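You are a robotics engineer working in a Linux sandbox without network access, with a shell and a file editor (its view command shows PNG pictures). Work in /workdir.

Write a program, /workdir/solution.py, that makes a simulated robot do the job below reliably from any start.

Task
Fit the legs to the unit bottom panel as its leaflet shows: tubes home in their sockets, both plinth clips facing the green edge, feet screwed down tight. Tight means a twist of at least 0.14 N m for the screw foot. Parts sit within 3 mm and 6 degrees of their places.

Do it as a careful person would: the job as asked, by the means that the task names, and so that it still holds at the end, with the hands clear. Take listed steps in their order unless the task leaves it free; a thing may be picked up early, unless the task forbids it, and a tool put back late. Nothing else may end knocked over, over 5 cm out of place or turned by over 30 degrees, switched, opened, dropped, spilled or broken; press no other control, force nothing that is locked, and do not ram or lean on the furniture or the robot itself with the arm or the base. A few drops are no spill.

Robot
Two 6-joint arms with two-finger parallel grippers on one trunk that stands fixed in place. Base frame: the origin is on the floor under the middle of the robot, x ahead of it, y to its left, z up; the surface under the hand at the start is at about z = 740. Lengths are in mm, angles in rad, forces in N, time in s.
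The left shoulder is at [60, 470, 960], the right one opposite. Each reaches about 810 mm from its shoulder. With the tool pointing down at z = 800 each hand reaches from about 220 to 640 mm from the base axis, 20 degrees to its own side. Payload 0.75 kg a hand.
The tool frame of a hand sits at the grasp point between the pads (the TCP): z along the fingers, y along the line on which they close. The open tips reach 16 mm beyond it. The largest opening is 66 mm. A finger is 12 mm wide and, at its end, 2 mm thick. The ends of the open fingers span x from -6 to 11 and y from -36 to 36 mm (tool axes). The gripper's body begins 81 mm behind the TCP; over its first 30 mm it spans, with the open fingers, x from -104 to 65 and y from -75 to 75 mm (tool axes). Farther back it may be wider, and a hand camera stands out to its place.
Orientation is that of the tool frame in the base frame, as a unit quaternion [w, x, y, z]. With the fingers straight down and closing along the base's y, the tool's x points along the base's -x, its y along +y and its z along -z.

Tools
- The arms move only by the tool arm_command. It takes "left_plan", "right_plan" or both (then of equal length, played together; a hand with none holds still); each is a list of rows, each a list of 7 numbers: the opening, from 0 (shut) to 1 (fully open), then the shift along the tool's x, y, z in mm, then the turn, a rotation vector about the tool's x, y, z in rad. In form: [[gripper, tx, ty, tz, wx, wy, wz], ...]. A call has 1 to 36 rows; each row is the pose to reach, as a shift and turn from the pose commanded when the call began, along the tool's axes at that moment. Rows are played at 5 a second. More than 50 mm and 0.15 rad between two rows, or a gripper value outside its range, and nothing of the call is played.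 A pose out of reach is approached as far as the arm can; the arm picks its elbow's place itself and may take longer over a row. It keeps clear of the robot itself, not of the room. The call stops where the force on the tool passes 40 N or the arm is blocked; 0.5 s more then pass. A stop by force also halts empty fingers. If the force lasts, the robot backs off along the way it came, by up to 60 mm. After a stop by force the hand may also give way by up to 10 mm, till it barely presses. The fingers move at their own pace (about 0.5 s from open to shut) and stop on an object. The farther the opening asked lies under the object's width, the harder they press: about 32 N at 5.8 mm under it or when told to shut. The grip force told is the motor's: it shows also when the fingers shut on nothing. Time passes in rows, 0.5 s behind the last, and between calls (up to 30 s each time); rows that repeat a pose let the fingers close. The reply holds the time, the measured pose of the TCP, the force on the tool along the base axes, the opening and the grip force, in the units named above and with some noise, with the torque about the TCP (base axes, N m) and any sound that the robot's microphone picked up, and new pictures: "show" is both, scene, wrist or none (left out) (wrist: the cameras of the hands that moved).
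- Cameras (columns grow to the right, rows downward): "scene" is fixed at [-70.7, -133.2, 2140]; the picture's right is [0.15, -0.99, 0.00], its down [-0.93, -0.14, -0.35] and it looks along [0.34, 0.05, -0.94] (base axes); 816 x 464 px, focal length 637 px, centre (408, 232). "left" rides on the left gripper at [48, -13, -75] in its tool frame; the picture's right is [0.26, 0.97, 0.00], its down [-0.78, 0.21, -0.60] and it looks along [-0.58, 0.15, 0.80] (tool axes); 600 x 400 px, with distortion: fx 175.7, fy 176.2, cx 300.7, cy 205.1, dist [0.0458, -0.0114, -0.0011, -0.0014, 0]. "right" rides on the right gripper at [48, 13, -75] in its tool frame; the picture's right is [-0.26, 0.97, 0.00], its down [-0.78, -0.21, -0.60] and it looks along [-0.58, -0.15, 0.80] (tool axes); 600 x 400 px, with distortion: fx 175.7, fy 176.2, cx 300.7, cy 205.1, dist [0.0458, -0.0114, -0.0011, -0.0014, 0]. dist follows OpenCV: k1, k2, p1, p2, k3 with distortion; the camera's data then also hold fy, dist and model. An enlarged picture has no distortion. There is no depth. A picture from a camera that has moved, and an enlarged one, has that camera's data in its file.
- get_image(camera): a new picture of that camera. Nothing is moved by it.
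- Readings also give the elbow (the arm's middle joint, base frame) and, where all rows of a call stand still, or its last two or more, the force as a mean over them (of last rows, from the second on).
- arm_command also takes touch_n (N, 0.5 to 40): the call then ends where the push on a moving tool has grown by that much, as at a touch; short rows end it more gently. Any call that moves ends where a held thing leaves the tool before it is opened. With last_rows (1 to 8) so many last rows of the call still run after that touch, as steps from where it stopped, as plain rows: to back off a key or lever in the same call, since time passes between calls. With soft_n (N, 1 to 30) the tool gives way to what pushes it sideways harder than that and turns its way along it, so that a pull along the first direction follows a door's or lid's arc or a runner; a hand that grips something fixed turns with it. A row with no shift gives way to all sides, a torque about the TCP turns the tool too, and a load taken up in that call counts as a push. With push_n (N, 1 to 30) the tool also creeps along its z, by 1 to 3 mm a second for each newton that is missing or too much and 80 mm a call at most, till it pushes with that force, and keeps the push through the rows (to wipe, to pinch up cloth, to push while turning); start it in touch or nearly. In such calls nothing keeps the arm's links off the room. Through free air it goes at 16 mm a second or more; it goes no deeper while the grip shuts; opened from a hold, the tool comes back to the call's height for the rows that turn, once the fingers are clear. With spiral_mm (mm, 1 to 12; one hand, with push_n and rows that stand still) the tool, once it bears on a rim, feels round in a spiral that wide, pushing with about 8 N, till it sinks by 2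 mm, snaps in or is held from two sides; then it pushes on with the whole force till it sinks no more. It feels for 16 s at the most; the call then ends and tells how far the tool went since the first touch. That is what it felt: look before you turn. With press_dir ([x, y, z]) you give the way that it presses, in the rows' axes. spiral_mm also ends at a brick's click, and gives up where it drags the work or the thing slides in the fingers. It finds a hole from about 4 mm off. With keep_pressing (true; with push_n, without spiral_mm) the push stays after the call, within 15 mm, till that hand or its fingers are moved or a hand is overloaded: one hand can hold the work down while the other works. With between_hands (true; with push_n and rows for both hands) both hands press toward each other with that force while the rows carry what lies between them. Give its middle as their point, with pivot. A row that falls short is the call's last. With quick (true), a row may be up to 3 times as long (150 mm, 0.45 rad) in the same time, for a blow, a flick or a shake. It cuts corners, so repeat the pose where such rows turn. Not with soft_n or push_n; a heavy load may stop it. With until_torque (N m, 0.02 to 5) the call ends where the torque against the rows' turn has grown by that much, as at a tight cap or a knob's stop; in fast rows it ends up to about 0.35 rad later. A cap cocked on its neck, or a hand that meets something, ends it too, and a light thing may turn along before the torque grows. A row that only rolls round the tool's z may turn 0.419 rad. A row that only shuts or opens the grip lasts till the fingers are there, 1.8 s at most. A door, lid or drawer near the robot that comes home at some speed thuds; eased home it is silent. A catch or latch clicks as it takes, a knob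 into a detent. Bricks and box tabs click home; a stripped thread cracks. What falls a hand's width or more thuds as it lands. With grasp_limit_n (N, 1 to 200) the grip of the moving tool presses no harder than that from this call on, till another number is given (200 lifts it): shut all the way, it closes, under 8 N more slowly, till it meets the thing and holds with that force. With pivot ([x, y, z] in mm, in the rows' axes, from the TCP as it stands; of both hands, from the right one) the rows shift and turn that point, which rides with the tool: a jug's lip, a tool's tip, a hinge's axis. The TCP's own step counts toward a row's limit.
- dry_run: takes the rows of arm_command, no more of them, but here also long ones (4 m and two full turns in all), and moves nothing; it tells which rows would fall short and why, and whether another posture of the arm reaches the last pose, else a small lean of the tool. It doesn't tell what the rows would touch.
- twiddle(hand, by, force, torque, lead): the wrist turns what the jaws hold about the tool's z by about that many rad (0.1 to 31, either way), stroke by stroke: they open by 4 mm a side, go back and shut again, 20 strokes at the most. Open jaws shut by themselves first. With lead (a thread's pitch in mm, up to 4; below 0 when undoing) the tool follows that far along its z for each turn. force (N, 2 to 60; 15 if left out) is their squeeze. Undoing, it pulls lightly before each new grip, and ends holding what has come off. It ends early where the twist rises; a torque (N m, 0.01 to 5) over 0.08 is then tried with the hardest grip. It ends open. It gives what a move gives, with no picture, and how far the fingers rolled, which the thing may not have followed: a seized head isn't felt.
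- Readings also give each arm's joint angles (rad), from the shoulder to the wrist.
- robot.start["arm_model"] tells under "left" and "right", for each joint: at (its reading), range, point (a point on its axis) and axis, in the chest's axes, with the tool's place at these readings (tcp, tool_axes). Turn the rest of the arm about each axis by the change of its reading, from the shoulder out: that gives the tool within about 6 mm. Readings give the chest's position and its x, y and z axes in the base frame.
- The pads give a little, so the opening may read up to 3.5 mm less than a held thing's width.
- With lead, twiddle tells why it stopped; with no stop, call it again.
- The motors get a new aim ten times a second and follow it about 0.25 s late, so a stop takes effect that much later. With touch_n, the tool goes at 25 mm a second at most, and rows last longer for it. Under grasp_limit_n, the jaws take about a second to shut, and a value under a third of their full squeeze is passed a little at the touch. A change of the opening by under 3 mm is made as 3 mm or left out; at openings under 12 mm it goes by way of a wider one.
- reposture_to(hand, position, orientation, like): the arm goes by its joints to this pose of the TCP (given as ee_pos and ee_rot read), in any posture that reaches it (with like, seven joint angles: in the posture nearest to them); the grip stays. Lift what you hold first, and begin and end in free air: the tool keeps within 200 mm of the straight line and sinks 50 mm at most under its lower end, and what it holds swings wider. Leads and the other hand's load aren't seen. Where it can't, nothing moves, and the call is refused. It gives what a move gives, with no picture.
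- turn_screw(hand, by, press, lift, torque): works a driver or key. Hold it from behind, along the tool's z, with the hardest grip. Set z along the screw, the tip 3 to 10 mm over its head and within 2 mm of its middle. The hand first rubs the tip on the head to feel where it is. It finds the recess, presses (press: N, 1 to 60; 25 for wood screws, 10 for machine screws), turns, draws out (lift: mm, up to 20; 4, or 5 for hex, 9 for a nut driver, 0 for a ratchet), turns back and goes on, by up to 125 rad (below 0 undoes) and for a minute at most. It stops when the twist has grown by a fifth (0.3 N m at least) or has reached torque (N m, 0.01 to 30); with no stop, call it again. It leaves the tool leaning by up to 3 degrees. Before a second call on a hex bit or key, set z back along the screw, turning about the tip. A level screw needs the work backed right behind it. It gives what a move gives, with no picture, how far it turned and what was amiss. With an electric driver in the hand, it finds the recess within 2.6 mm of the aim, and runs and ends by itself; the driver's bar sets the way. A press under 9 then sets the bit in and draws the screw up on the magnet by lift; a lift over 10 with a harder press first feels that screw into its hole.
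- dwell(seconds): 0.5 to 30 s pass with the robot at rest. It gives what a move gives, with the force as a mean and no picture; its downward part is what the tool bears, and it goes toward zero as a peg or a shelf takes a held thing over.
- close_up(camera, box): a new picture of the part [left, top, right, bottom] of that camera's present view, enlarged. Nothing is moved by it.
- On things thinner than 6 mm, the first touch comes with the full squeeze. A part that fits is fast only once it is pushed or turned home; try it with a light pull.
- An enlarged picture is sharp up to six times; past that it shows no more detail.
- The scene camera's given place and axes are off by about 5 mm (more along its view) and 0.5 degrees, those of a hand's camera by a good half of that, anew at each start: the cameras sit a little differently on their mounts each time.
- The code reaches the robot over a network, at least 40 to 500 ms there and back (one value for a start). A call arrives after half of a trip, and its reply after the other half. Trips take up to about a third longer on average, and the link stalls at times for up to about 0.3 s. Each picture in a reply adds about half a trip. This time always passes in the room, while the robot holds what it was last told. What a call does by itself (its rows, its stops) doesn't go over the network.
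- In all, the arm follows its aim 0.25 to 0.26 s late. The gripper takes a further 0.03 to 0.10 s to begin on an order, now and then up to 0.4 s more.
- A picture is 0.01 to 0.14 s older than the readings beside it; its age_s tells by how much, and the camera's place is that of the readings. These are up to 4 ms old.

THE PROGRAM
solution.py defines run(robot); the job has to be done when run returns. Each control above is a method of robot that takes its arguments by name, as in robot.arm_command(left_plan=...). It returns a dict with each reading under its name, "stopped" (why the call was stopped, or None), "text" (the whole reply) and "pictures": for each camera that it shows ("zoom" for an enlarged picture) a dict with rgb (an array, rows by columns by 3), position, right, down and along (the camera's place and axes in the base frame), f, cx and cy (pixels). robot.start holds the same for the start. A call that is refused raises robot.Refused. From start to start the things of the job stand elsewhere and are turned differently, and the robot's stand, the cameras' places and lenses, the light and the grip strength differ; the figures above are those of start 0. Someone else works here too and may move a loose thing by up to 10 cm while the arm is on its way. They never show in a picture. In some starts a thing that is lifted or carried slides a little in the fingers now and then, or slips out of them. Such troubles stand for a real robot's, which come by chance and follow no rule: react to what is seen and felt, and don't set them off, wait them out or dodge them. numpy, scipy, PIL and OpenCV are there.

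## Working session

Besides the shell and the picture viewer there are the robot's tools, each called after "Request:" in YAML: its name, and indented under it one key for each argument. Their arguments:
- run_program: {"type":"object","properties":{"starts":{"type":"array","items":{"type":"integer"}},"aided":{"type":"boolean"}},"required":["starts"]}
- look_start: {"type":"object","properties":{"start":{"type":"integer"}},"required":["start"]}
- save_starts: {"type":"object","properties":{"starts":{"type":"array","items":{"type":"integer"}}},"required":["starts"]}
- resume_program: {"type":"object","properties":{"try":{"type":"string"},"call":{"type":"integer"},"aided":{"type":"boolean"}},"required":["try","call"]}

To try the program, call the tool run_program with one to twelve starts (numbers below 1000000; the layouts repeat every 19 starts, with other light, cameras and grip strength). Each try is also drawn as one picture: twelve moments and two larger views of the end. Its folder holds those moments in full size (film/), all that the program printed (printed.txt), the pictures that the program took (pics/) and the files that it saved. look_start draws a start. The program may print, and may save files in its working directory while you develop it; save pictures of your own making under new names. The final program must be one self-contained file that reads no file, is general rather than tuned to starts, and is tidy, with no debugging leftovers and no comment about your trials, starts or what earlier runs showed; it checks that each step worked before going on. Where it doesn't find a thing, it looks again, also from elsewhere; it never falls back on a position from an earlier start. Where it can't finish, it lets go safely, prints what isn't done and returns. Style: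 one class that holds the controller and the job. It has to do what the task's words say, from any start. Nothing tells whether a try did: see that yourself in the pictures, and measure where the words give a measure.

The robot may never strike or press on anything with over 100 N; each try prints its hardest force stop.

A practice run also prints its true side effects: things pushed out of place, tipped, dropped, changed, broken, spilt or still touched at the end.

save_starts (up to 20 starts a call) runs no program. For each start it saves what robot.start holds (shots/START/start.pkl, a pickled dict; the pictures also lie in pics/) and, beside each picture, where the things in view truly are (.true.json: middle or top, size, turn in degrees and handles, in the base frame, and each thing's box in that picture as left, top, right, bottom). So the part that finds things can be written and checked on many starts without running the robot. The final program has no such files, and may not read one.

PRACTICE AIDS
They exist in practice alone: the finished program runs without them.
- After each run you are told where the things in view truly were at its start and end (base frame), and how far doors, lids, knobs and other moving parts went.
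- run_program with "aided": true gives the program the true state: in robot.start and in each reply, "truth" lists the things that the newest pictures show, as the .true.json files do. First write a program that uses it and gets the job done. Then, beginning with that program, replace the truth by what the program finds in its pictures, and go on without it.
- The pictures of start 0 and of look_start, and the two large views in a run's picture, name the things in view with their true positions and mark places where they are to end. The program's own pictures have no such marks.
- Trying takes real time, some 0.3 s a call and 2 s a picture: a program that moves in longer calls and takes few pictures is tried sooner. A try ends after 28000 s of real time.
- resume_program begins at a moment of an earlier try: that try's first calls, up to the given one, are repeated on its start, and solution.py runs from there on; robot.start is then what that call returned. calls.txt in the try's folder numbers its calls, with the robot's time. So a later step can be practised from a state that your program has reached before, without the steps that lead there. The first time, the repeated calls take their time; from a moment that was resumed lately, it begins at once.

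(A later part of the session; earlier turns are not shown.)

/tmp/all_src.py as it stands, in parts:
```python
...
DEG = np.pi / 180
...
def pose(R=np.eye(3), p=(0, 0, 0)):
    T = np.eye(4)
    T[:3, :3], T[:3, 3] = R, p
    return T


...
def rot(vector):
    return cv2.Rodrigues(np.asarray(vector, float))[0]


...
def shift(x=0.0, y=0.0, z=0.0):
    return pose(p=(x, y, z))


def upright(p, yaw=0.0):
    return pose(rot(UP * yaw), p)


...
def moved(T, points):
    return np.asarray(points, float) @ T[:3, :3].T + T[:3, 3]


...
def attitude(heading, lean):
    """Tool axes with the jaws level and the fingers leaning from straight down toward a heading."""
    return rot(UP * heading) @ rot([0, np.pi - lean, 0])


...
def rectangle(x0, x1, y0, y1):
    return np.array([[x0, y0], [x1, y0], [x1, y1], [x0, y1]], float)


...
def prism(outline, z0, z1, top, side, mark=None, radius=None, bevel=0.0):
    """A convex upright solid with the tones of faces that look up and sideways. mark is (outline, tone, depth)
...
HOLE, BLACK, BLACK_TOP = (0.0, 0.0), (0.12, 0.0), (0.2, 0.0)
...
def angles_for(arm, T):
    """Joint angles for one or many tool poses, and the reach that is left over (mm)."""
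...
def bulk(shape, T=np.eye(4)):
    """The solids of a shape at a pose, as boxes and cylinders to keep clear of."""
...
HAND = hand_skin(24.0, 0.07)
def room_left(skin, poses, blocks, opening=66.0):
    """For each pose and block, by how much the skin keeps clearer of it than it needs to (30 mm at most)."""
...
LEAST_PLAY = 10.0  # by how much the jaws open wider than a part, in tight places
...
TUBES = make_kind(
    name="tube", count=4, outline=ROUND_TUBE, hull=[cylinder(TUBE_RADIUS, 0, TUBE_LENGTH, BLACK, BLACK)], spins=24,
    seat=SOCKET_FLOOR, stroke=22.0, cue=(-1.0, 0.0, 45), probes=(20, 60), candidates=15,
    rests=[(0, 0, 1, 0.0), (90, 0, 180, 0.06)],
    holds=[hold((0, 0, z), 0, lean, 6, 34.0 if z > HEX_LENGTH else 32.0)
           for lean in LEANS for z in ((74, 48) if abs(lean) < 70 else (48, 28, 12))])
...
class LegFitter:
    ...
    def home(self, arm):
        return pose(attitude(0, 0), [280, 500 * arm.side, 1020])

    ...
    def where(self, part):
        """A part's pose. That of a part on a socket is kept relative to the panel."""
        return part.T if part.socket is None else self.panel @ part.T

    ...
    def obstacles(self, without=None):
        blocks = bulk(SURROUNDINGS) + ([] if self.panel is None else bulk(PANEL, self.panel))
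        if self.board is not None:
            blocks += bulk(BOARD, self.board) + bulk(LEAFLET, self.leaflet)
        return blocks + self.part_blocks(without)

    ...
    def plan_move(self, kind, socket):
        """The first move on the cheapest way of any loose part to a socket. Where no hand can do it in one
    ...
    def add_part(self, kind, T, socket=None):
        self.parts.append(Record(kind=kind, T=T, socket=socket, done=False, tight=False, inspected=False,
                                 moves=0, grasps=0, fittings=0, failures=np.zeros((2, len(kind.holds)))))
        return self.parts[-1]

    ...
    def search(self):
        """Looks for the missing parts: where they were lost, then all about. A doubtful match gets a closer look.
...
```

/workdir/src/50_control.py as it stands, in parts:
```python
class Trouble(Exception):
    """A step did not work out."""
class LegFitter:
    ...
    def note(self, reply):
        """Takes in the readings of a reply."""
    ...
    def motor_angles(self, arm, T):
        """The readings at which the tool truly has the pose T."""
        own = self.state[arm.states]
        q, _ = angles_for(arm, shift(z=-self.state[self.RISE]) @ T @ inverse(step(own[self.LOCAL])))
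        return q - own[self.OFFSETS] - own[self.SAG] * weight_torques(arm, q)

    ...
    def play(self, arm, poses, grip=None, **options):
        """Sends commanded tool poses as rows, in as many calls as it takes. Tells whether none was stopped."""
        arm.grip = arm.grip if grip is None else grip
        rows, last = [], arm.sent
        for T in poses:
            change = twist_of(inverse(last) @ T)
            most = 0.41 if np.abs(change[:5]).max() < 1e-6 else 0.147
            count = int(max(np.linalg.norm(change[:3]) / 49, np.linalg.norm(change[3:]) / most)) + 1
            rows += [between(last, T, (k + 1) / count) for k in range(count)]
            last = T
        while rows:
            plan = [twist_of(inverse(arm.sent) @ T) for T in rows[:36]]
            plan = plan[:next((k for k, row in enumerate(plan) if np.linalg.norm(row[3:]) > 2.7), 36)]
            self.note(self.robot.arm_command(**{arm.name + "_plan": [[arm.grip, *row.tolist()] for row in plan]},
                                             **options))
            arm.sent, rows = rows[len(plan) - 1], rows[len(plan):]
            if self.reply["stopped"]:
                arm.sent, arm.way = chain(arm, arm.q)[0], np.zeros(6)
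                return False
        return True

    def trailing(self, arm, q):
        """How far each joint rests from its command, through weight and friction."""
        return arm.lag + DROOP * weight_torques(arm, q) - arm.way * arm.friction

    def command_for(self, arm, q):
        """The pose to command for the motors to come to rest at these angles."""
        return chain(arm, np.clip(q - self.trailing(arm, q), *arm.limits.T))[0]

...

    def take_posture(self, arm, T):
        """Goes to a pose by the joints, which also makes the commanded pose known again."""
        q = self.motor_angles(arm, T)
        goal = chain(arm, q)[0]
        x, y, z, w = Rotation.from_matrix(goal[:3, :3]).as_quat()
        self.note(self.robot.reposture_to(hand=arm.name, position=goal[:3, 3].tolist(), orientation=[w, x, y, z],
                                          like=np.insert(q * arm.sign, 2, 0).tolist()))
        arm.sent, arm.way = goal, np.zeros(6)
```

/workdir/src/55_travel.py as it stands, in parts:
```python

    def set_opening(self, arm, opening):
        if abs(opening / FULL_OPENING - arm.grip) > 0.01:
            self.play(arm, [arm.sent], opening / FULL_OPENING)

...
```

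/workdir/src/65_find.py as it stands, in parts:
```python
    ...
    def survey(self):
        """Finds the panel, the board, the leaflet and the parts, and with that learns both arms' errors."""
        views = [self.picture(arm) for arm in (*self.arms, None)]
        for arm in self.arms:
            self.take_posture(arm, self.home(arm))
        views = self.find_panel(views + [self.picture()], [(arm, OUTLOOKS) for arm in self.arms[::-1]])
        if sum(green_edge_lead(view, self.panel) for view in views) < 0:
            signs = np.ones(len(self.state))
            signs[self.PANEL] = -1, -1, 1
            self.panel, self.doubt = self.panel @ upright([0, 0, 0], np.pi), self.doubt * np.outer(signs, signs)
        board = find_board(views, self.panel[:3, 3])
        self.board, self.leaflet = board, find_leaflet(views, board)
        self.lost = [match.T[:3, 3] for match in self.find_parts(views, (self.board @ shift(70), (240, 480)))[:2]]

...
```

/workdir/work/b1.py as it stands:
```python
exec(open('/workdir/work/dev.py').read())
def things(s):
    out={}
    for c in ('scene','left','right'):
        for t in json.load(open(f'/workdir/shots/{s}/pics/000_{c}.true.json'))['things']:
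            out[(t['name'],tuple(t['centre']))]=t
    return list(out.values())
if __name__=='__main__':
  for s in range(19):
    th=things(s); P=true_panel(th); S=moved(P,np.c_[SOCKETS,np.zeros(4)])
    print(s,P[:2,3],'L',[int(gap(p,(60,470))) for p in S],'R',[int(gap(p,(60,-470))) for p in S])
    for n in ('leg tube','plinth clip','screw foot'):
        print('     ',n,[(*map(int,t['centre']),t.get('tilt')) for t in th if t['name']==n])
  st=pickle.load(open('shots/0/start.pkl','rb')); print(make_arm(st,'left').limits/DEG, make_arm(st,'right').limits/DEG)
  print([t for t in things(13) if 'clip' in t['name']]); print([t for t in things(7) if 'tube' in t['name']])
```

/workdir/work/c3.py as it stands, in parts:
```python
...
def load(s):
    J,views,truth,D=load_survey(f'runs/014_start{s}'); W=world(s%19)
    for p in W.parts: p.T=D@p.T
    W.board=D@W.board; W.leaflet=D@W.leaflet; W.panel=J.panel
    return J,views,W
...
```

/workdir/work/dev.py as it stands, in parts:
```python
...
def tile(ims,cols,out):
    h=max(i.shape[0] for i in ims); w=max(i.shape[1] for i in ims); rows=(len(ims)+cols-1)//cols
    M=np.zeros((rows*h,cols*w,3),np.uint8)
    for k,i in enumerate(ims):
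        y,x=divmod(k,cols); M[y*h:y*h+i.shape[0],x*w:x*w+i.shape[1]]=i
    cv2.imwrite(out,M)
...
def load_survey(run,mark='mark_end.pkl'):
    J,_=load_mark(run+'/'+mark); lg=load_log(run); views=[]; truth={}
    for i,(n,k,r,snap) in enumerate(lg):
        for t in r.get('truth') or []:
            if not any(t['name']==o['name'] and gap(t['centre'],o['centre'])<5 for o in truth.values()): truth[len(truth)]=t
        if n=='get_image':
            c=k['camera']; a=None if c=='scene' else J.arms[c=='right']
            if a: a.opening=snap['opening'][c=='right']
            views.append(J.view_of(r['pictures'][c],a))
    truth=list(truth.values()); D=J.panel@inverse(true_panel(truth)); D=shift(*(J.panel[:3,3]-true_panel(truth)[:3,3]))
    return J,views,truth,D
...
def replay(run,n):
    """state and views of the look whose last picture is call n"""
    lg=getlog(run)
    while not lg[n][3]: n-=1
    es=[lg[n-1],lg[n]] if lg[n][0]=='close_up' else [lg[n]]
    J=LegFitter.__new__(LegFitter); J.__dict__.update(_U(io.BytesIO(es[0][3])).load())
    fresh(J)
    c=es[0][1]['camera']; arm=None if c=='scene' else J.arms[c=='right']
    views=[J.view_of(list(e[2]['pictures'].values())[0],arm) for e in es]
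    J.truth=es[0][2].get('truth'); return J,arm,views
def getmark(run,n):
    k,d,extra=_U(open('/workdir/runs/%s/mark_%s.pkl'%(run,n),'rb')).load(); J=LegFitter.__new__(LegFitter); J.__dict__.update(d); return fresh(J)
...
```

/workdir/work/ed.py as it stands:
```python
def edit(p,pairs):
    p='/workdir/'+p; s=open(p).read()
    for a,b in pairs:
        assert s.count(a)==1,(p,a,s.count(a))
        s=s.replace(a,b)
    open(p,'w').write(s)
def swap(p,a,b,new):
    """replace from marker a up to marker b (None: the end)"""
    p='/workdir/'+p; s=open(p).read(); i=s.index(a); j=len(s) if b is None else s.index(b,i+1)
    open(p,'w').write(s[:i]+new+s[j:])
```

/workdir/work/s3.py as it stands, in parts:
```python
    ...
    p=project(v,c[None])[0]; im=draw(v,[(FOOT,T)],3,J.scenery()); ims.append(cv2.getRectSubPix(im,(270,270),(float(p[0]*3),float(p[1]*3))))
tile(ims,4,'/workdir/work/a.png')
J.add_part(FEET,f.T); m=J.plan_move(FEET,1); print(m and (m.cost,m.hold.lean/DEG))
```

```bash
cd /workdir && python3 - <<'EOF'
import pickle,re,itertools
o=pickle.load(open('/workdir/runs/032_start58/dry.pkl','rb'))
Y=(-60,0,60,120,180,240,300,360)
for key,g in itertools.groupby(o,lambda e:e[:4]):
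    d={}
    for e in g:
        t=e[6]; m=re.search(r'\(row (\d): (.*?); short by ([\d.]+) mm',t)
        d[e[4:6]]='   .' if 'every row' in t else '   ?' if not m else '%4d'%(840+float(m[3])) if m[1]=='3' and 'body' in m[2] else ' %s%s '%(m[1],'b' if 'body' in m[2] else 'j' if 'joint' in m[2] else 'o')
    print(key)
    for x in range(100,300,20):
        row=''.join(d.get((x,y),'    ')+' ' for y in Y)
        if row.replace('.','').strip(): print(' ',x,row)
EOF
```

```text
('left', 50, 0, 0)
  100  961  960  963  962  962  962  962  962 
  120  961  960  961  960  962  962  962  960 
  140  901  903  904  907  907  907  3j   3j  
  160  897  901  901  901  899  898  3j   3j  
  180  878  881  881  877  870  861  3j   3j  
  200  855  855  853  844    .    .  3j   3j  
  220    .    .    .    .    .    .  3j   3j  
  240  3j     .    .    .    .    .  3j   3j  
  260  3j     .    .    .    .    .    .  3j  
  280  3j     .    .    .    .    .    .  3j  
('left', 50, 0, 180)
  100  979  980  980  979  979  979  979 1006 
  120  979  980  980  979  979  978  979  979 
  140  979  980  980  979  978  978  978  979 
  160  979  980  980  979  978  979  978  979 
  180  973  974  974  971  972  972  972  971 
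  200  856  856  854  854    .    .    .    . 
  240  3j     .    .    .    .    .    .    . 
  260  3j     .    .    .    .    .    .    . 
  280  3j     .    .    .    .    .    .    . 
('left', 62, -40, 0)
  100  948  948  948  948  948  948  948  3j  
  120  948  948  948  948  948  947  947  3j  
  140  909  911  910  910  909  909  3j   3j  
  160  897  899  898  898  898  898  3j   3j  
  180  876  865  874  877  875  3j   3j   3o  
  200    .    .    .  846  849  3j   3j   2o  
  220    .    .    .    .    .  3j   3j     . 
  240  3j     .    .    .    .  3j   3j   2o  
  260  3j     .    .    .    .    .  3j   2o  
  280  3j     .    .    .    .    .  2o   2j  
('left', 62, 40, 0)
  100  948  948  948  948  948  948  990 1059 
  120  933  937  937  938  935  935  970 1011 
  140  909  911  910  910  909  909  943  960 
  160  897  899  898  898  898  897  3j   3j  
  180  873  874  879  879  878  878  3j   3j  
  200  849  848  855  855  853  850  3j   3j  
  220    .    .    .    .    .    .  3j   3j  
  240  3j     .    .    .    .    .  3j   3j  
  260  3j     .    .    .    .    .  3j   3j  
  280  3j     .    .    .    .    .    .  3j  
('left', 25, 0, 0)
  100 1024 1024 1026 1027 1027 1027 1026 1058 
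  120  997  998  997  999  999  999  999 1032 
  140  982  977  977  977  981  979  979  977 
  160  976  976  977  976  978  978  978  978 
  180  972  970  972  972  974  974  974  972 
  200  855  862  863  865  861    .  3j   3j  
  220    .    .    .    .    .    .  3j   3j  
  240  3j     .    .    .    .    .  3j   3j  
  260  3j     .    .    .    .    .    .  3j  
  280  3j     .    .    .    .    .    .  3j  
('left', 25, 0, 180)
  100 1039 1038 1038 1040 1040 1040 1040 1073 
  120 1025 1023 1022 1023 1024 1024 1024 1054 
  140 1010 1008 1008 1008 1009 1009 1009 1034 
  160  992  992  989  990  992  992  992 1005 
  180  974  974  972  972  972  972  972  972 
  200  974  974  971  972  972  972  972  972 
  220  974  974  971  972  972  972  972  972 
  240  958  957  954  955  956  957  957  955 
  260  3j     .    .    .    .    .    .    . 
  280  3j     .    .    .    .    .    .    . 
('left', 0, 0, 0)
  100 1052 1052 1053 1054 1054 1054 1054  2b  
  120 1052 1052 1053 1054 1054 1054 1054  2b  
  140 1052 1052 1053 1054 1054 1054 1054 1114 
  160 1052 1052 1053 1054 1054 1054 1054 1086 
  180 1052 1052 1053 1054 1054 1054 1054 1054 
  200  994  993  994  994  995  996  996  996 
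  220  964  965  965  966  967  967  967  966 
  240  955  953  953  955  955  955  955  955 
  260  3j     .    .    .    .    .    .    . 
  280  3j     .    .    .    .    .    .    . 
('right', 50, 0, 0)
  100  961  960  963  962  962  962  962  962 
  120  961  960  961  960  962  962  962  960 
  140  901  903  904  907  907  907  3j   3j  
  160  897  901  901  901  899  898  3j   3j  
  180  878  881  881  877  870  861  3j   3j  
  200  856  855  853  846    .    .  3j   3j  
  220    .    .    .    .    .    .  3j   3j  
  240  3j     .    .    .    .    .  3j   3j  
  260  3j     .    .    .    .    .    .  3j  
  280  3j     .    .    .    .    .    .  3j  
```

```bash
cd /workdir && cat > work/s6.py <<'EOF'
exec(open('/workdir/work/dev.py').read())
import re
o=pickle.load(open('/workdir/runs/032_start58/dry.pkl','rb')); hit=[];free=[];K=[]
for name,lean,heading,roll,x,y,t in o:
    if name!='left' or y>240: continue
    R=attitude(heading*DEG,lean*DEG)@rot([0,0,roll*0.85*DEG]); m=re.search(r'\(row 3: (.*?); short by ([\d.]+) mm',t)
    z=840 if 'every row' in t else 840+float(m[2]) if m and 'body' in m[1] else None
    if z is None: continue
    T=pose(R,np.array([x,y,z])+200*R[:,2])
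    if T[2,3]<750: continue
    (free if z==840 else hit).append(T)
    if z!=840: K.append((lean,heading,roll,x))
hit=np.array(hit); print(len(hit),len(free))
for X in (180,185,190,195,200):
    for Z in (810,830,835,840):
        r=room_left(HAND,hit,bulk([prism(rectangle(-500,X,-600,600),0,Z,BLACK,BLACK)]))[:,0]
        print(X,Z,np.percentile(r,[0,10,50,90,100]).round(),K[r.argmax()])
EOF
python3 work/s6.py; grep -n "SURROUNDINGS" src/*.py | cut -c1-140; cat work/c1.py
```

```text
249 0
180 810 [-17.  -8.   7.  24.  26.] (0, 0, 0, 100)
180 830 [-28. -20. -10.   4.   6.] (0, 0, 0, 100)
180 835 [-30. -22. -14.  -0.   2.] (0, 0, 0, 100)
180 840 [-33. -26. -18.  -4.  -1.] (25, 0, 0, 100)
185 810 [-20. -13.   6.  24.  26.] (0, 0, 0, 100)
185 830 [-33. -22. -10.   4.   6.] (0, 0, 0, 100)
185 835 [-33. -25. -15.  -0.   2.] (0, 0, 0, 100)
185 840 [-35. -27. -19.  -6.  -4.] (0, 0, 0, 100)
190 810 [-24. -18.   5.  24.  26.] (0, 0, 0, 100)
190 830 [-34. -24. -12.   4.   6.] (0, 0, 0, 100)
190 835 [-38. -27. -15.  -0.   2.] (0, 0, 0, 100)
190 840 [-38. -30. -20.  -6.  -4.] (0, 0, 0, 100)
195 810 [-29. -22.   4.  24.  26.] (0, 0, 0, 100)
195 830 [-34. -28. -13.   4.   6.] (0, 0, 0, 100)
195 835 [-39. -29. -17.  -0.   2.] (0, 0, 0, 100)
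195 840 [-43. -32. -20.  -6.  -4.] (0, 0, 0, 100)
200 810 [-32. -22.   3.  24.  26.] (0, 0, 0, 100)
200 830 [-37. -28. -14.   4.   6.] (0, 0, 0, 100)
200 835 [-39. -33. -18.  -0.   2.] (0, 0, 0, 100)
200 840 [-44. -34. -22.  -6.  -4.] (0, 0, 0, 100)
src/20_shapes.py:112:SURROUNDINGS = [prism(rectangle(-500, 1500, -1500, 1500), 0, TABLE_Z, TABLE, TABLE),
src/60_route.py:15:        blocks = bulk(SURROUNDINGS) + ([] if self.panel is None else bulk(PANEL, self.panel))
src/65_find.py:11:        return [(BOARD, self.board), (PANEL, self.panel), (SURROUNDINGS[:1], np.eye(4))] + self.part_shapes(without)
exec(open('/workdir/work/b1.py').read().split("if __name__")[0])
def world(s):
    st=pickle.load(open(f'/workdir/shots/{s}/start.pkl','rb'))
    J=LegFitter(Record(start=st)); th=pickle.load(open('/workdir/work/truths.pkl','rb'))[s]
    J.panel=true_panel(th); J.parts=[]
    for t in th:
        c=np.array(t['centre']); y=(t.get('yaw',0)+90)*DEG
        if 'board' in t['name']: J.board=upright([*c[:2],BOARD_Z],y)
        if 'leaflet' in t['name']: J.leaflet=upright([*c[:2],TABLE_Z],y)@shift(-96.5)@pose(rot([0,28.7*DEG,0]))
        if t['name']=='leg tube':
            T=upright(c-[0,0,48],y) if t['tilt']<45 else upright([*c[:2],740])@TUBES.rests[1].T
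            J.parts.append(Record(kind=TUBES,T=T,socket=None,done=False,moves=0,failures=0))
        if t['name']=='plinth clip':
            T=upright(c-[0,0,16],y)@shift(8) if t['tilt']<45 else upright([*c[:2],740],4*DEG)@CLIPS.rests[1].T
            J.parts.append(Record(kind=CLIPS,T=T,socket=None,done=False,moves=0,failures=0))
        if t['name']=='screw foot': J.parts.append(Record(kind=FEET,T=upright(c-[0,0,22]),socket=None,done=False,moves=0,failures=0))
    if J.leaflet is None: J.leaflet=J.board@shift(190,0,-9)@pose(rot([0,28.7*DEG,0]))
    return J
if __name__=='__main__':
  for s in map(int,sys.argv[1:]):
    J=world(s); out=[]; t0=time.time()
    for kind,socks,a in ((TUBES,range(4),0),(CLIPS,range(2),0),(FEET,range(4),1)):
        for k in sorted(socks,key=lambda k:-gap(moved(J.panel,[*SOCKETS[k],0]),J.arms[a].shoulder)):
            txt=kind.name[0]+str(k)+':'
            for n in range(6):
                m=J.plan_move(kind,k)
                if m is None: txt+='FAIL'; break
                l=m.hold.lean/DEG
                txt+='%s%d'%(m.arm.name[0].upper(),round(l))+('p' if m.hold.width<5 else '')+('[%d]'%m.cost if n==0 else '')
                m.part.moves+=1; m.part.socket=m.socket; m.part.T=m.T if m.socket is None else shift(*SOCKETS[m.socket],kind.seat)
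                if m.socket==k:
                    m.part.done=True
                    if kind is FEET: m.part.T=shift(z=-12)@m.part.T
                    break
                txt+='>n%d>'%m.socket if m.socket is not None else '>(%d,%d%s)>'%(*moved(inverse(J.panel),moved(m.T,kind.middle))[:2].round(),'' if m.T[2,2]>.9 else ' ly')
            out.append(txt)
    print(s,'%.0fs'%(time.time()-t0),' '.join(out),flush=True)
```

```bash
cd /workdir && cat >> work/s6.py <<'EOF'
for X,Z in ((180,840),(175,845)):
  r=room_left(HAND,hit,bulk([prism(rectangle(-500,X,-600,600),0,Z,BLACK,BLACK)]))[:,0]; d={}
  for k,v,T in zip(K,r,hit): d.setdefault(k[:3],{}).setdefault(k[3],[]).append((v,T[2,3]))
  print(X,Z)
  for k,v in d.items(): print(k,' '.join('%d:%d(%d)'%(x,max(w)[0],max(w)[1]) for x,w in v.items()))
EOF
python3 work/s6.py | tail -16; sed -n 110,116p src/20_shapes.py
```

```text
180 840
(50, 0, 0) 100:-24(834) 120:-13(833) 140:-14(778) 160:-5(772) 180:-9(752)
(50, 0, 180) 100:-19(851) 120:-19(851) 140:-19(851) 160:-18(851) 180:-11(845)
(62, -40, 0) 100:-23(854) 120:-22(854) 140:-27(817) 160:-18(805) 180:-21(783) 200:-32(755)
(62, 40, 0) 100:-23(854) 120:-24(844) 140:-27(817) 160:-18(805) 180:-21(785) 200:-26(761)
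(25, 0, 0) 100:-1(845) 120:-4(817) 140:-19(800) 160:-23(796) 180:-10(792)
(25, 0, 180) 100:-6(858) 120:-3(843) 140:-2(828) 160:-9(810) 180:-16(792) 200:-16(792) 220:-16(792) 240:-11(776)
(0, 0, 0) 100:-3(854) 120:-3(854) 140:-3(854) 160:-3(854) 180:-3(854) 200:-5(796) 220:-20(767) 240:-14(755)
175 845
(50, 0, 0) 100:-20(834) 120:-14(833) 140:-19(778) 160:-10(772) 180:-14(752)
(50, 0, 180) 100:-24(851) 120:-24(851) 140:-24(851) 160:-13(851) 180:-10(845)
(62, -40, 0) 100:-28(854) 120:-19(854) 140:-22(817) 160:-22(805) 180:-20(783) 200:-28(755)
(62, 40, 0) 100:-28(854) 120:-29(844) 140:-22(817) 160:-22(805) 180:-18(785) 200:-28(761)
(25, 0, 0) 100:-2(845) 120:-7(817) 140:-24(800) 160:-24(796) 180:-12(792)
(25, 0, 180) 100:-5(858) 120:-7(843) 140:-6(828) 160:-8(810) 180:-21(792) 200:-21(792) 220:-18(792) 240:-7(776)
(0, 0, 0) 100:-8(854) 120:-8(854) 140:-8(854) 160:-8(854) 180:-2(854) 200:-5(796) 220:-25(767) 240:-9(755)
LEAFLET_LEAN = 28.7 * DEG
LEAFLET = [prism(rectangle(-1, 1, -208, 208), 0, 302, WHITE, WHITE)]
SURROUNDINGS = [prism(rectangle(-500, 1500, -1500, 1500), 0, TABLE_Z, TABLE, TABLE),
                prism(rectangle(-500, 180, -600, 600), 0, 810, BLACK, BLACK),
                *(cylinder(115, 0, 1020, BLACK, BLACK, middle=(60, y)) for y in (-470, 470))]
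```

```bash
cd /workdir && cat > /tmp/e.py <<'EOF'
exec(open('/workdir/work/ed.py').read())
edit('src/20_shapes.py',[("SURROUNDINGS = [","# The table, and the robot's own stand and shoulders with the margin that its arms keep.\nSURROUNDINGS = ["),("-600, 600), 0, 810,","-600, 600), 0, 840,")])
edit('src/50_control.py',[
('''                return False
        return True

    def trailing''','''                return False
            if "out of reach" in self.reply["text"]:
                self.take_posture(arm, arm.q)
                raise Trouble("a pose is out of reach")
        return True

    def trailing'''),
])
swap('src/50_control.py',"    def take_posture","    def set_opening",'''    def take_posture(self, arm, q):
        """Goes to motor angles by the joints, which also makes the commanded pose known again."""
        arm.way = np.zeros(6)
        arm.sent = self.command_for(arm, q)
        x, y, z, w = Rotation.from_matrix(arm.sent[:3, :3]).as_quat()
        self.note(self.robot.reposture_to(hand=arm.name, position=arm.sent[:3, 3].tolist(), orientation=[w, x, y, z],
                                          like=np.insert(q * arm.sign, 2, 0).tolist()))

''')
edit('src/65_find.py',[("self.take_posture(arm, self.home(arm))","self.take_posture(arm, self.motor_angles(arm, self.home(arm)))")])
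EOF
python3 /tmp/e.py; grep -n "plan \|TROUBLE" runs/031_start1907/log.txt runs/031_start1926/log.txt | sed 's/array(//g; s/  */ /g; s/runs.031_//' | cut -c1-140 | head -24; grep -E "^(7[0-9]|8[0-9]|6[5-9]) " runs/030_start64/calls.txt | awk '{printf "%s:%s:%s ", $1,$2,substr($4,1,3)}'; work/par.sh work/c1.py $(seq 0 18) | cut -c1-330 > /tmp/c1_new; grep -c FAIL /tmp/c1_new; python3 - <<'EOF'
import re
for l in open('/tmp/c1_new'): print(l.split()[0],l.split()[1],re.findall(r'\[(\d+)\]',l),'relays',l.count('>')//2)
EOF
```

```text
start1907/log.txt:21: plan ('left', 'lean -59 w 34', 'cost 39.0', [718.6, 368.3, 756.5]), '->', None, [408.1, 36.2, 815. ]))
start1907/log.txt:26: TROUBLE #26 a tube lies the other way round
start1907/log.txt:32: plan ('left', 'lean 105 w 32', 'cost 47.3', [721.9, 367.6, 755.9]), '->', None, [408.2, 35.5, 784. ]))
start1907/log.txt:49: plan ('right', 'lean 40 w 34', 'cost 20.5', [410.2, 32.3, 782.6]), '->', 3, None)
start1907/log.txt:71: plan ('left', 'lean 119 w 34', 'cost 42.7', [718.8, 313.8, 757. ]), '->', None, [407.8, 38.1, 784. ]))
start1907/log.txt:87: plan ('right', 'lean 50 w 34', 'cost 14.0', [407.2, 36.3, 783.6]), '->', 1, None)
start1907/log.txt:109: plan ('left', 'lean 20 w 34', 'cost 5.0', [567.8, 258.5, 795.5]), '->', 2, None)
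start1907/log.txt:130: plan ('left', 'lean 20 w 34', 'cost 4.1', [547.1, 435.5, 795.7]), '->', 0, None)
start1926/log.txt:21: plan ('left', 'lean -59 w 34', 'cost 39.2', [718.9, 369.7, 756.8]), '->', None, [408.6, 2. , 815. ]))
start1926/log.txt:26: TROUBLE #26 a tube lies the other way round
start1926/log.txt:32: plan ('left', 'lean 105 w 32', 'cost 46.9', [720.8, 369.5, 755.7]), '->', None, [409.1, 36.4, 784. ]))
start1926/log.txt:48: plan ('right', 'lean 40 w 34', 'cost 19.2', [409. , 34.8, 783.2]), '->', 3, None)
start1926/log.txt:70: plan ('left', 'lean 119 w 34', 'cost 43.1', [718.5, 316. , 756.5]), '->', None, [409.1, 36.7, 784. ]))
start1926/log.txt:86: plan ('right', 'lean 50 w 34', 'cost 13.8', [408.4, 35.7, 784.2]), '->', 1, None)
start1926/log.txt:108: plan ('left', 'lean 20 w 34', 'cost 5.1', [568.1, 259.3, 796.2]), '->', 2, None)
start1926/log.txt:129: plan ('left', 'lean 20 w 34', 'cost 4.1', [547. , 434.2, 796. ]), '->', 0, None)
65:261.3:get 66:261.7:clo 67:265.1:arm 68:268.0:arm 69:268.3:get 70:274.0:arm 71:274.2:get 72:274.8:clo 73:276.9:arm 74:279.3:arm 75:281.0:arm 76:282.4:arm 77:282.7:get 78:283.1:clo 79:289.8:arm 80:290.1:get 81:290.5:clo 82:292.7:arm 83:293.9:arm 84:295.1:arm 85:296.9:arm 86:297.1:get 87:297.6:clo 88:304.1:arm 89:309.1:arm 0
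0 3s ['19', '8', '4', '4', '26', '7', '11', '4', '2', '1'] relays 2
1 5s ['38', '4', '4', '5', '7', '8', '3', '22', '6', '2'] relays 2
2 2s ['5', '4', '4', '4', '7', '9', '7', '23', '7', '3'] relays 1
3 4s ['19', '6', '4', '4', '26', '7', '13', '5', '3', '2'] relays 2
4 4s ['11', '4', '4', '4', '23', '7', '12', '6', '3', '2'] relays 0
5 5s ['6', '4', '8', '53', '10', '13', '12', '6', '3', '2'] relays 1
6 3s ['22', '8', '5', '4', '30', '7', '21', '10', '6', '3'] relays 3
7 6s ['45', '43', '4', '4', '30', '7', '21', '12', '5', '2'] relays 4
8 6s ['50', '6', '4', '4', '27', '7', '18', '6', '3', '1'] relays 2
9 5s ['59', '8', '5', '4', '29', '7', '21', '8', '6', '2'] relays 4
10 3s ['13', '17', '8', '3', '30', '9', '17', '5', '3', '1'] relays 1
11 3s ['21', '18', '8', '4', '29', '8', '22', '6', '4', '1'] relays 3
12 7s ['19', '36', '4', '4', '25', '9', '7', '4', '2', '2'] relays 3
13 8s ['5', '4', '4', '5', '51', '10', '8', '18', '4', '2'] relays 2
14 5s ['5', '4', '4', '4', '17', '9', '18', '5', '5', '1'] relays 1
15 2s ['12', '4', '3', '4', '10', '7', '24', '23', '9', '4'] relays 2
16 2s ['20', '5', '4', '4', '12', '6', '9', '22', '8', '3'] relays 1
17 3s ['24', '6', '4', '4', '31', '7', '21', '12', '7', '2'] relays 3
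18 3s ['24', '4', '3', '4', '13', '10', '20', '23', '8', '4'] relays 2Traceback (most recent call last):
  File "/tmp/e.py", line 15, in <module>
    swap('src/50_control.py',"    def take_posture","    def set_opening",'''    def take_posture(self, arm, q):
    ~~~~^^^^^^^^^^^^^^^^^^^^^^^^^^^^^^^^^^^^^^^^^^^^^^^^^^^^^^^^^^^^^^^^^^^^^^^^^^^^^^^^^^^^^^^^^^^^^^^^^^^^^^^^
            """Goes to motor angles by the joints, which also makes the commanded pose known again."""
            ^^^^^^^^^^^^^^^^^^^^^^^^^^^^^^^^^^^^^^^^^^^^^^^^^^^^^^^^^^^^^^^^^^^^^^^^^^^^^^^^^^^^^^^^^^
    ...<5 lines>...
    
    
    ''')
    ^^^^
  File "<string>", line 9, in swap
ValueError: substring not found
```

```bash
cd /workdir && grep -n "def take_posture\|def set_opening" src/*.py; tail -12 src/50_control.py; head -5 src/55_travel.py
```

```text
src/50_control.py:249:    def take_posture(self, arm, T):
src/55_travel.py:2:    def set_opening(self, arm, opening):
            if np.hypot(*miss[:2]) < 0.45 + 0.15 * attempt and abs(miss[2]) < 2:
                break
        return np.hypot(*miss[:2]) < 2.5

    def take_posture(self, arm, T):
        """Goes to a pose by the joints, which also makes the commanded pose known again."""
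        q = self.motor_angles(arm, T)
        goal = chain(arm, q)[0]
        x, y, z, w = Rotation.from_matrix(goal[:3, :3]).as_quat()
        self.note(self.robot.reposture_to(hand=arm.name, position=goal[:3, 3].tolist(), orientation=[w, x, y, z],
                                          like=np.insert(q * arm.sign, 2, 0).tolist()))
        arm.sent, arm.way = goal, np.zeros(6)

    def set_opening(self, arm, opening):
        if abs(opening / FULL_OPENING - arm.grip) > 0.01:
            self.play(arm, [arm.sent], opening / FULL_OPENING)
```

```bash
cd /workdir && cat > /tmp/e.py <<'EOF'
exec(open('/workdir/work/ed.py').read())
swap('src/50_control.py',"    def take_posture",None,'''    def take_posture(self, arm, q):
        """Goes to motor angles by the joints, which also makes the commanded pose known again."""
        arm.way = np.zeros(6)
        arm.sent = self.command_for(arm, q)
        x, y, z, w = Rotation.from_matrix(arm.sent[:3, :3]).as_quat()
        self.note(self.robot.reposture_to(hand=arm.name, position=arm.sent[:3, 3].tolist(), orientation=[w, x, y, z],
                                          like=np.insert(q * arm.sign, 2, 0).tolist()))
''')
edit('src/65_find.py',[("self.take_posture(arm, self.home(arm))","self.take_posture(arm, self.motor_angles(arm, self.home(arm)))")])
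EOF
python3 /tmp/e.py; grep -n "out of reach" src/*.py
sed -i 's/-600, 600), 0, 840,/-600, 600), 0, 810,/' src/20_shapes.py; work/par.sh work/c1.py $(seq 0 18) | cut -c1-330 > /tmp/c1_old; sed -i 's/-600, 600), 0, 810,/-600, 600), 0, 840,/' src/20_shapes.py
python3 - <<'EOF'
for a,b in zip(open('/tmp/c1_old'),open('/tmp/c1_new')):
    a,b=a.split(),b.split(); d=[(x,y) for x,y in zip(a[2:],b[2:]) if x!=y]
    if d: print(a[0],d)
EOF
cat > /tmp/v.py <<'EOF'
exec(open('/workdir/work/dev.py').read())
fs=[f for f in sorted(glob.glob('/workdir/runs/030_start64/pics/*.png')) if 'zoom' not in f]
L=[l.split() for l in open('/workdir/runs/030_start64/calls.txt') if 'get_image' in l]
fs=fs[len(fs)-len(L):]; ims=[]
for f,l in zip(fs,L):
    if 245<float(l[1])<420:
        im=cv2.resize(cv2.imread(f),(300,200)); cv2.putText(im,l[0]+' '+l[1],(5,15),0,.5,(0,255,255)); ims.append(im)
tile(ims[:20],4,'/workdir/work/a.png')
EOF
python3 /tmp/v.py
```

```text
src/50_control.py:164:            if "out of reach" in self.reply["text"]:
src/50_control.py:166:                raise Trouble("a pose is out of reach")
1 [('f2:L10[2]', 'f2:L10[3]')]
5 [('t0:L105[50]>(-90,0', 't0:L90[53]>(-90,0'), ('c0:L0[11]', 'c0:L-10[13]'), ('f3:R-10[2]', 'f3:R-10[3]')]
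12 [('c0:L-10[9]', 'c0:L10[9]')]
14 [('c1:L20[16]', 'c1:L-20[17]'), ('c0:L0[10]', 'c0:L-10[9]')]
```

View /workdir/work/a.png

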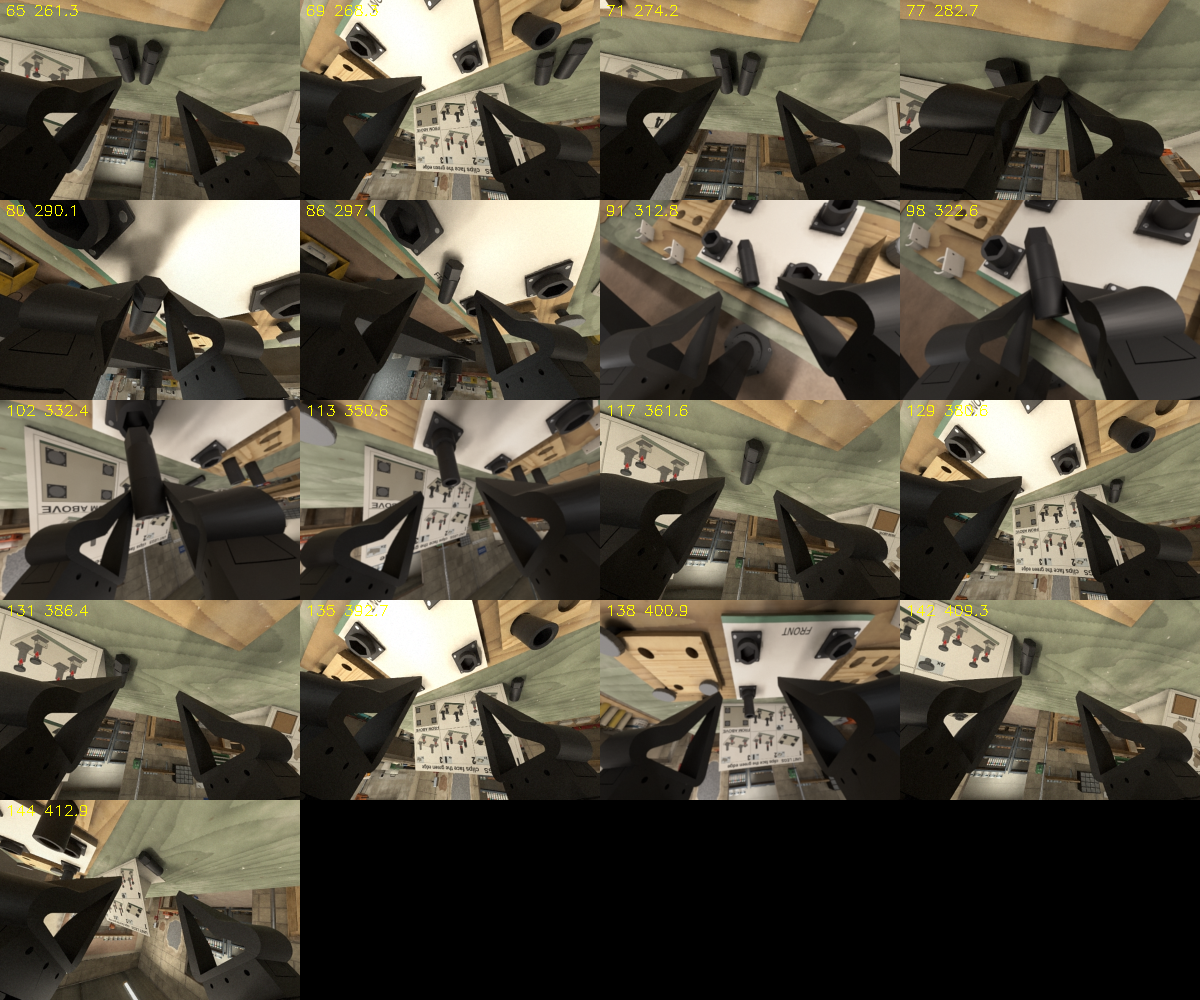

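```bash
cd /workdir && sed -n 116,150p runs/030_start64/calls.txt | awk '{printf "%s:%s:%s ", $1,$2,substr($4,1,3)}'; ls runs/030_start64/pics | grep png | sed -n 60,75p | tr '\n' ' '; cat > /tmp/v.py <<'EOF'
exec(open('/workdir/work/dev.py').read())
fs=[f for f in sorted(glob.glob('/workdir/runs/030_start64/pics/*.png'))]
L=[l.split() for l in open('/workdir/runs/030_start64/calls.txt') if 'get_image' in l or 'close_up' in l]
fs=fs[len(fs)-len(L):]; ims=[]
for f,l in zip(fs,L):
    if int(l[0]) in (118,131,142,144):
        im=cv2.resize(cv2.imread(f),(600,400)); cv2.putText(im,l[0]+' '+l[1],(5,15),0,.5,(0,255,255)); ims.append(im)
tile(ims,2,'/workdir/work/a.png')
EOF
python3 /tmp/v.py
```

```text
116:361.4:arm 117:361.6:get 118:362.0:clo 119:363.9:arm 120:366.8:arm 121:367.7:arm 122:368.7:arm 123:370.1:arm 124:371.4:arm 125:372.6:arm 126:376.6:arm 127:377.8:arm 128:380.4:arm 129:380.6:get 130:386.2:arm 131:386.4:get 132:386.8:clo 133:389.8:arm 134:392.4:arm 135:392.7:get 136:396.9:arm 137:400.6:arm 138:400.9:get 139:401.2:clo 140:405.4:arm 141:409.0:arm 142:409.3:get 143:412.6:arm 144:412.9:get 145:420.2:arm 146:420.5:get 147:420.9:clo 148:422.6:arm 149:424.8:arm 150:426.5:arm 162_zoom.png 166_left.png 168_left.png 170_left.png 171_zoom.png 176_left.png 177_zoom.png 180_left.png 181_zoom.png 183_left.png 184_zoom.png 192_left.png 193_zoom.png 195_left.png 196_zoom.png 202_left.png 
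```

View /workdir/work/a.png

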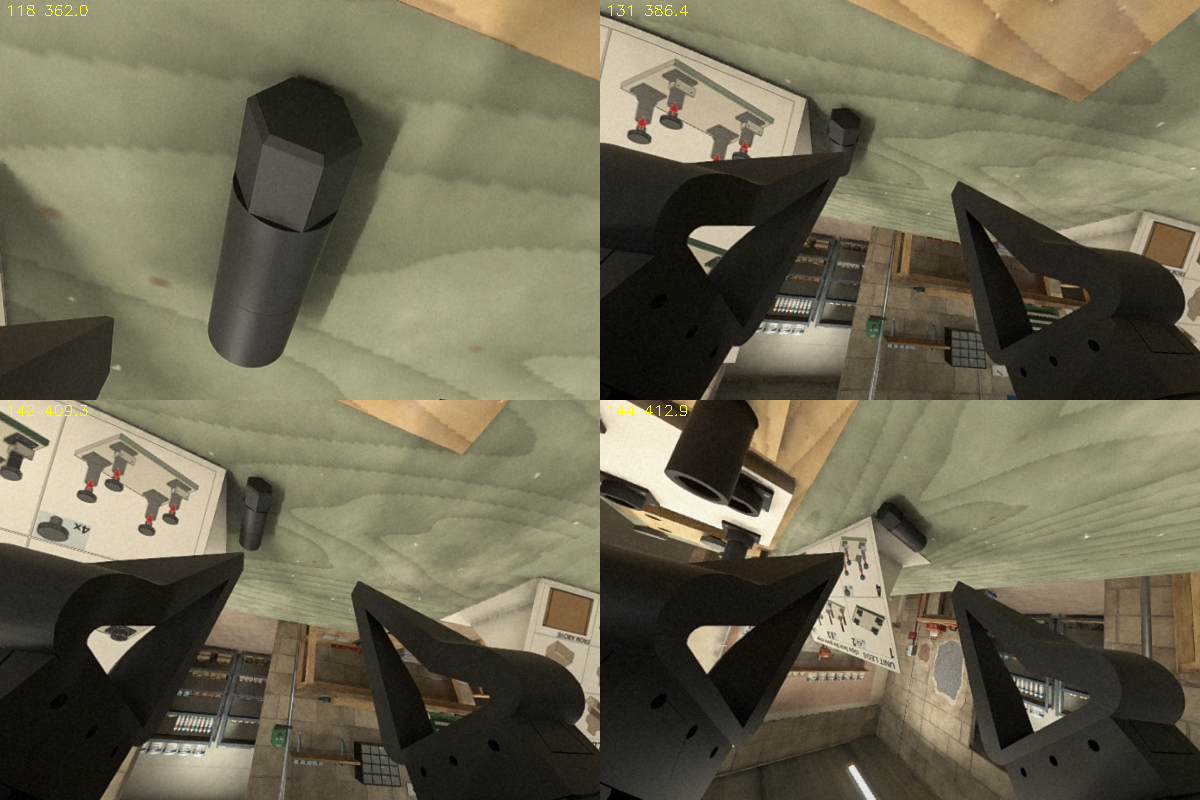

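```bash
cd /workdir && cat work/b1.py | head -20; cat > work/c11.py <<'EOF'
exec(open('/workdir/work/dev.py').read())
def lying(c,yaw,z=740):
    R=TUBES.rests[1].T; T=upright([*c[:2],z],yaw*DEG)@R
    return T
def why(J,part):
    kind=part.kind; poses=J.where(part)@kind.spins@kind.grasps[:,None]; arm=J.arms[0]; out=[]
    for h,ps in zip(kind.holds,poses):
        ps=ps[(ps[:,2,2]<-0.37)&(np.abs(ps[:,2,1])<0.3)]
        for T in ps:
            q,reach=angles_for(arm,T); q2,reach2=angles_for(arm,shift(z=30)@T)
            room=room_left(HAND,T[None],J.obstacles(part),h.width+LEAST_PLAY)[0]
            if reach>-10: out.append((round(h.lean/DEG),round(moved(h.T,[0,0,6])[2]),'lean %d roll %d reach %d bend %d q4 %d q6 %d room %.1f/%d'%(np.arccos(-T[2,2])/DEG,np.arcsin(T[2,1])/DEG,min(reach,reach2),min(q[4],q2[4])/DEG,q[3]/DEG,q[5]/DEG,room.min(),room.argmin())))
    return out
if __name__=='__main__':
    J=getmark('031_start1926',[int(f.split('mark_')[1][:-4]) for f in sorted(glob.glob('runs/031_start1926/mark_[0-9]*.pkl'),key=lambda f:int(f.split('mark_')[1][:-4]))][0])
    D=J.panel[:3,3]-[492,32,767]; J.parts=[p for p in J.parts if p.T[2,2]>.5]
    p=J.add_part(TUBES,lying(np.array([769,245,0])+D,-9)); print(p.T[:3,3],moved(J.leaflet,[0,208,0]),len(J.obstacles(p)))
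    for o in why(J,p): print(o)
    J.parts=[x for x in J.parts if x.kind is not TUBES or x is p]; m=J.plan_move(TUBES,1); print(m and m.cost)
EOF
python3 work/c11.py
```

```text
exec(open('/workdir/work/dev.py').read())
def things(s):
    out={}
    for c in ('scene','left','right'):
        for t in json.load(open(f'/workdir/shots/{s}/pics/000_{c}.true.json'))['things']:
            out[(t['name'],tuple(t['centre']))]=t
    return list(out.values())
if __name__=='__main__':
  for s in range(19):
    th=things(s); P=true_panel(th); S=moved(P,np.c_[SOCKETS,np.zeros(4)])
    print(s,P[:2,3],'L',[int(gap(p,(60,470))) for p in S],'R',[int(gap(p,(60,-470))) for p in S])
    for n in ('leg tube','plinth clip','screw foot'):
        print('     ',n,[(*map(int,t['centre']),t.get('tilt')) for t in th if t['name']==n])
  st=pickle.load(open('shots/0/start.pkl','rb')); print(make_arm(st,'left').limits/DEG, make_arm(st,'right').limits/DEG)
  print([t for t in things(13) if 'clip' in t['name']]); print([t for t in things(7) if 'tube' in t['name']])
[728.73 256.26 757.  ] [730.88 213.31 740.  ] 33
(120, 12, 'lean 29 roll 0 reach -7 bend 57 q4 5 q6 -11 room 3.8/0')
(120, 12, 'lean 33 roll -15 reach -1 bend 55 q4 -12 q6 -5 room -2.0/0')
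(-120, 12, 'lean 33 roll 15 reach -1 bend 55 q4 -12 q6 174 room -14.6/17')
(-120, 12, 'lean 29 roll 0 reach -7 bend 57 q4 5 q6 168 room -12.6/17')
(130, 48, 'lean 42 roll -15 reach -9 bend 43 q4 -10 q6 -6 room -2.1/0')
(130, 28, 'lean 40 roll 0 reach 4 bend 39 q4 10 q6 -15 room 4.0/0')
(130, 28, 'lean 42 roll 14 reach -4 bend 50 q4 26 q6 -19 room -2.1/0')
(130, 28, 'lean 42 roll -15 reach 10 bend 33 q4 -13 q6 -3 room -2.1/0')
(130, 12, 'lean 40 roll 0 reach 20 bend 31 q4 12 q6 -19 room 4.0/0')
(130, 12, 'lean 42 roll 14 reach 11 bend 40 q4 32 q6 -27 room -1.8/0')
(130, 12, 'lean 42 roll -15 reach 26 bend 27 q4 -15 q6 0 room -1.8/0')
(-130, 48, 'lean 42 roll 15 reach -9 bend 43 q4 -10 q6 173 room -2.1/0')
(-130, 28, 'lean 42 roll 15 reach 10 bend 33 q4 -13 q6 176 room -11.8/17')
(-130, 28, 'lean 39 roll 0 reach 4 bend 39 q4 10 q6 164 room -8.6/17')
(-130, 28, 'lean 42 roll -15 reach -4 bend 50 q4 26 q6 160 room -11.8/17')
(-130, 12, 'lean 42 roll 15 reach 26 bend 27 q4 -15 q6 179 room -24.2/17')
(-130, 12, 'lean 39 roll 0 reach 20 bend 31 q4 12 q6 160 room -15.7/17')
(-130, 12, 'lean 42 roll -15 reach 11 bend 40 q4 32 q6 152 room -23.8/17')
(140, 48, 'lean 50 roll 0 reach 7 bend 25 q4 18 q6 -23 room -0.8/16')
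(140, 48, 'lean 51 roll 14 reach 0 bend 36 q4 33 q6 -24 room -7.2/0')
(140, 48, 'lean 51 roll -15 reach 12 bend 19 q4 -12 q6 -4 room -7.2/0')
(140, 28, 'lean 50 roll 0 reach 27 bend 17 q4 27 q6 -33 room -6.0/17')
(140, 28, 'lean 51 roll 14 reach 19 bend 27 q4 48 q6 -42 room -8.1/17')
(140, 28, 'lean 51 roll -15 reach 31 bend 12 q4 -17 q6 1 room -7.2/0')
(140, 12, 'lean 50 roll 0 reach 42 bend 14 q4 36 q6 -42 room -7.1/13')
(140, 12, 'lean 51 roll 14 reach 34 bend 24 q4 56 q6 -52 room -10.8/13')
(140, 12, 'lean 51 roll -15 reach 47 bend 8 q4 -26 q6 9 room -7.2/0')
(-140, 48, 'lean 51 roll 15 reach 12 bend 19 q4 -12 q6 175 room -15.3/0')
(-140, 48, 'lean 49 roll 0 reach 7 bend 25 q4 18 q6 156 room -11.3/13')
(-140, 48, 'lean 51 roll -15 reach 0 bend 36 q4 33 q6 155 room -15.3/0')
(-140, 28, 'lean 51 roll 15 reach 31 bend 12 q4 -17 q6 -178 room -15.3/0')
(-140, 28, 'lean 49 roll 0 reach 27 bend 17 q4 27 q6 146 room -16.7/14')
(-140, 28, 'lean 51 roll -15 reach 19 bend 27 q4 48 q6 137 room -15.3/0')
(-140, 12, 'lean 51 roll 15 reach 47 bend 8 q4 -26 q6 -170 room -19.4/17')
(-140, 12, 'lean 49 roll 0 reach 42 bend 14 q4 36 q6 137 room -16.7/14')
(-140, 12, 'lean 51 roll -15 reach 34 bend 24 q4 56 q6 127 room -16.1/17')
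None
```

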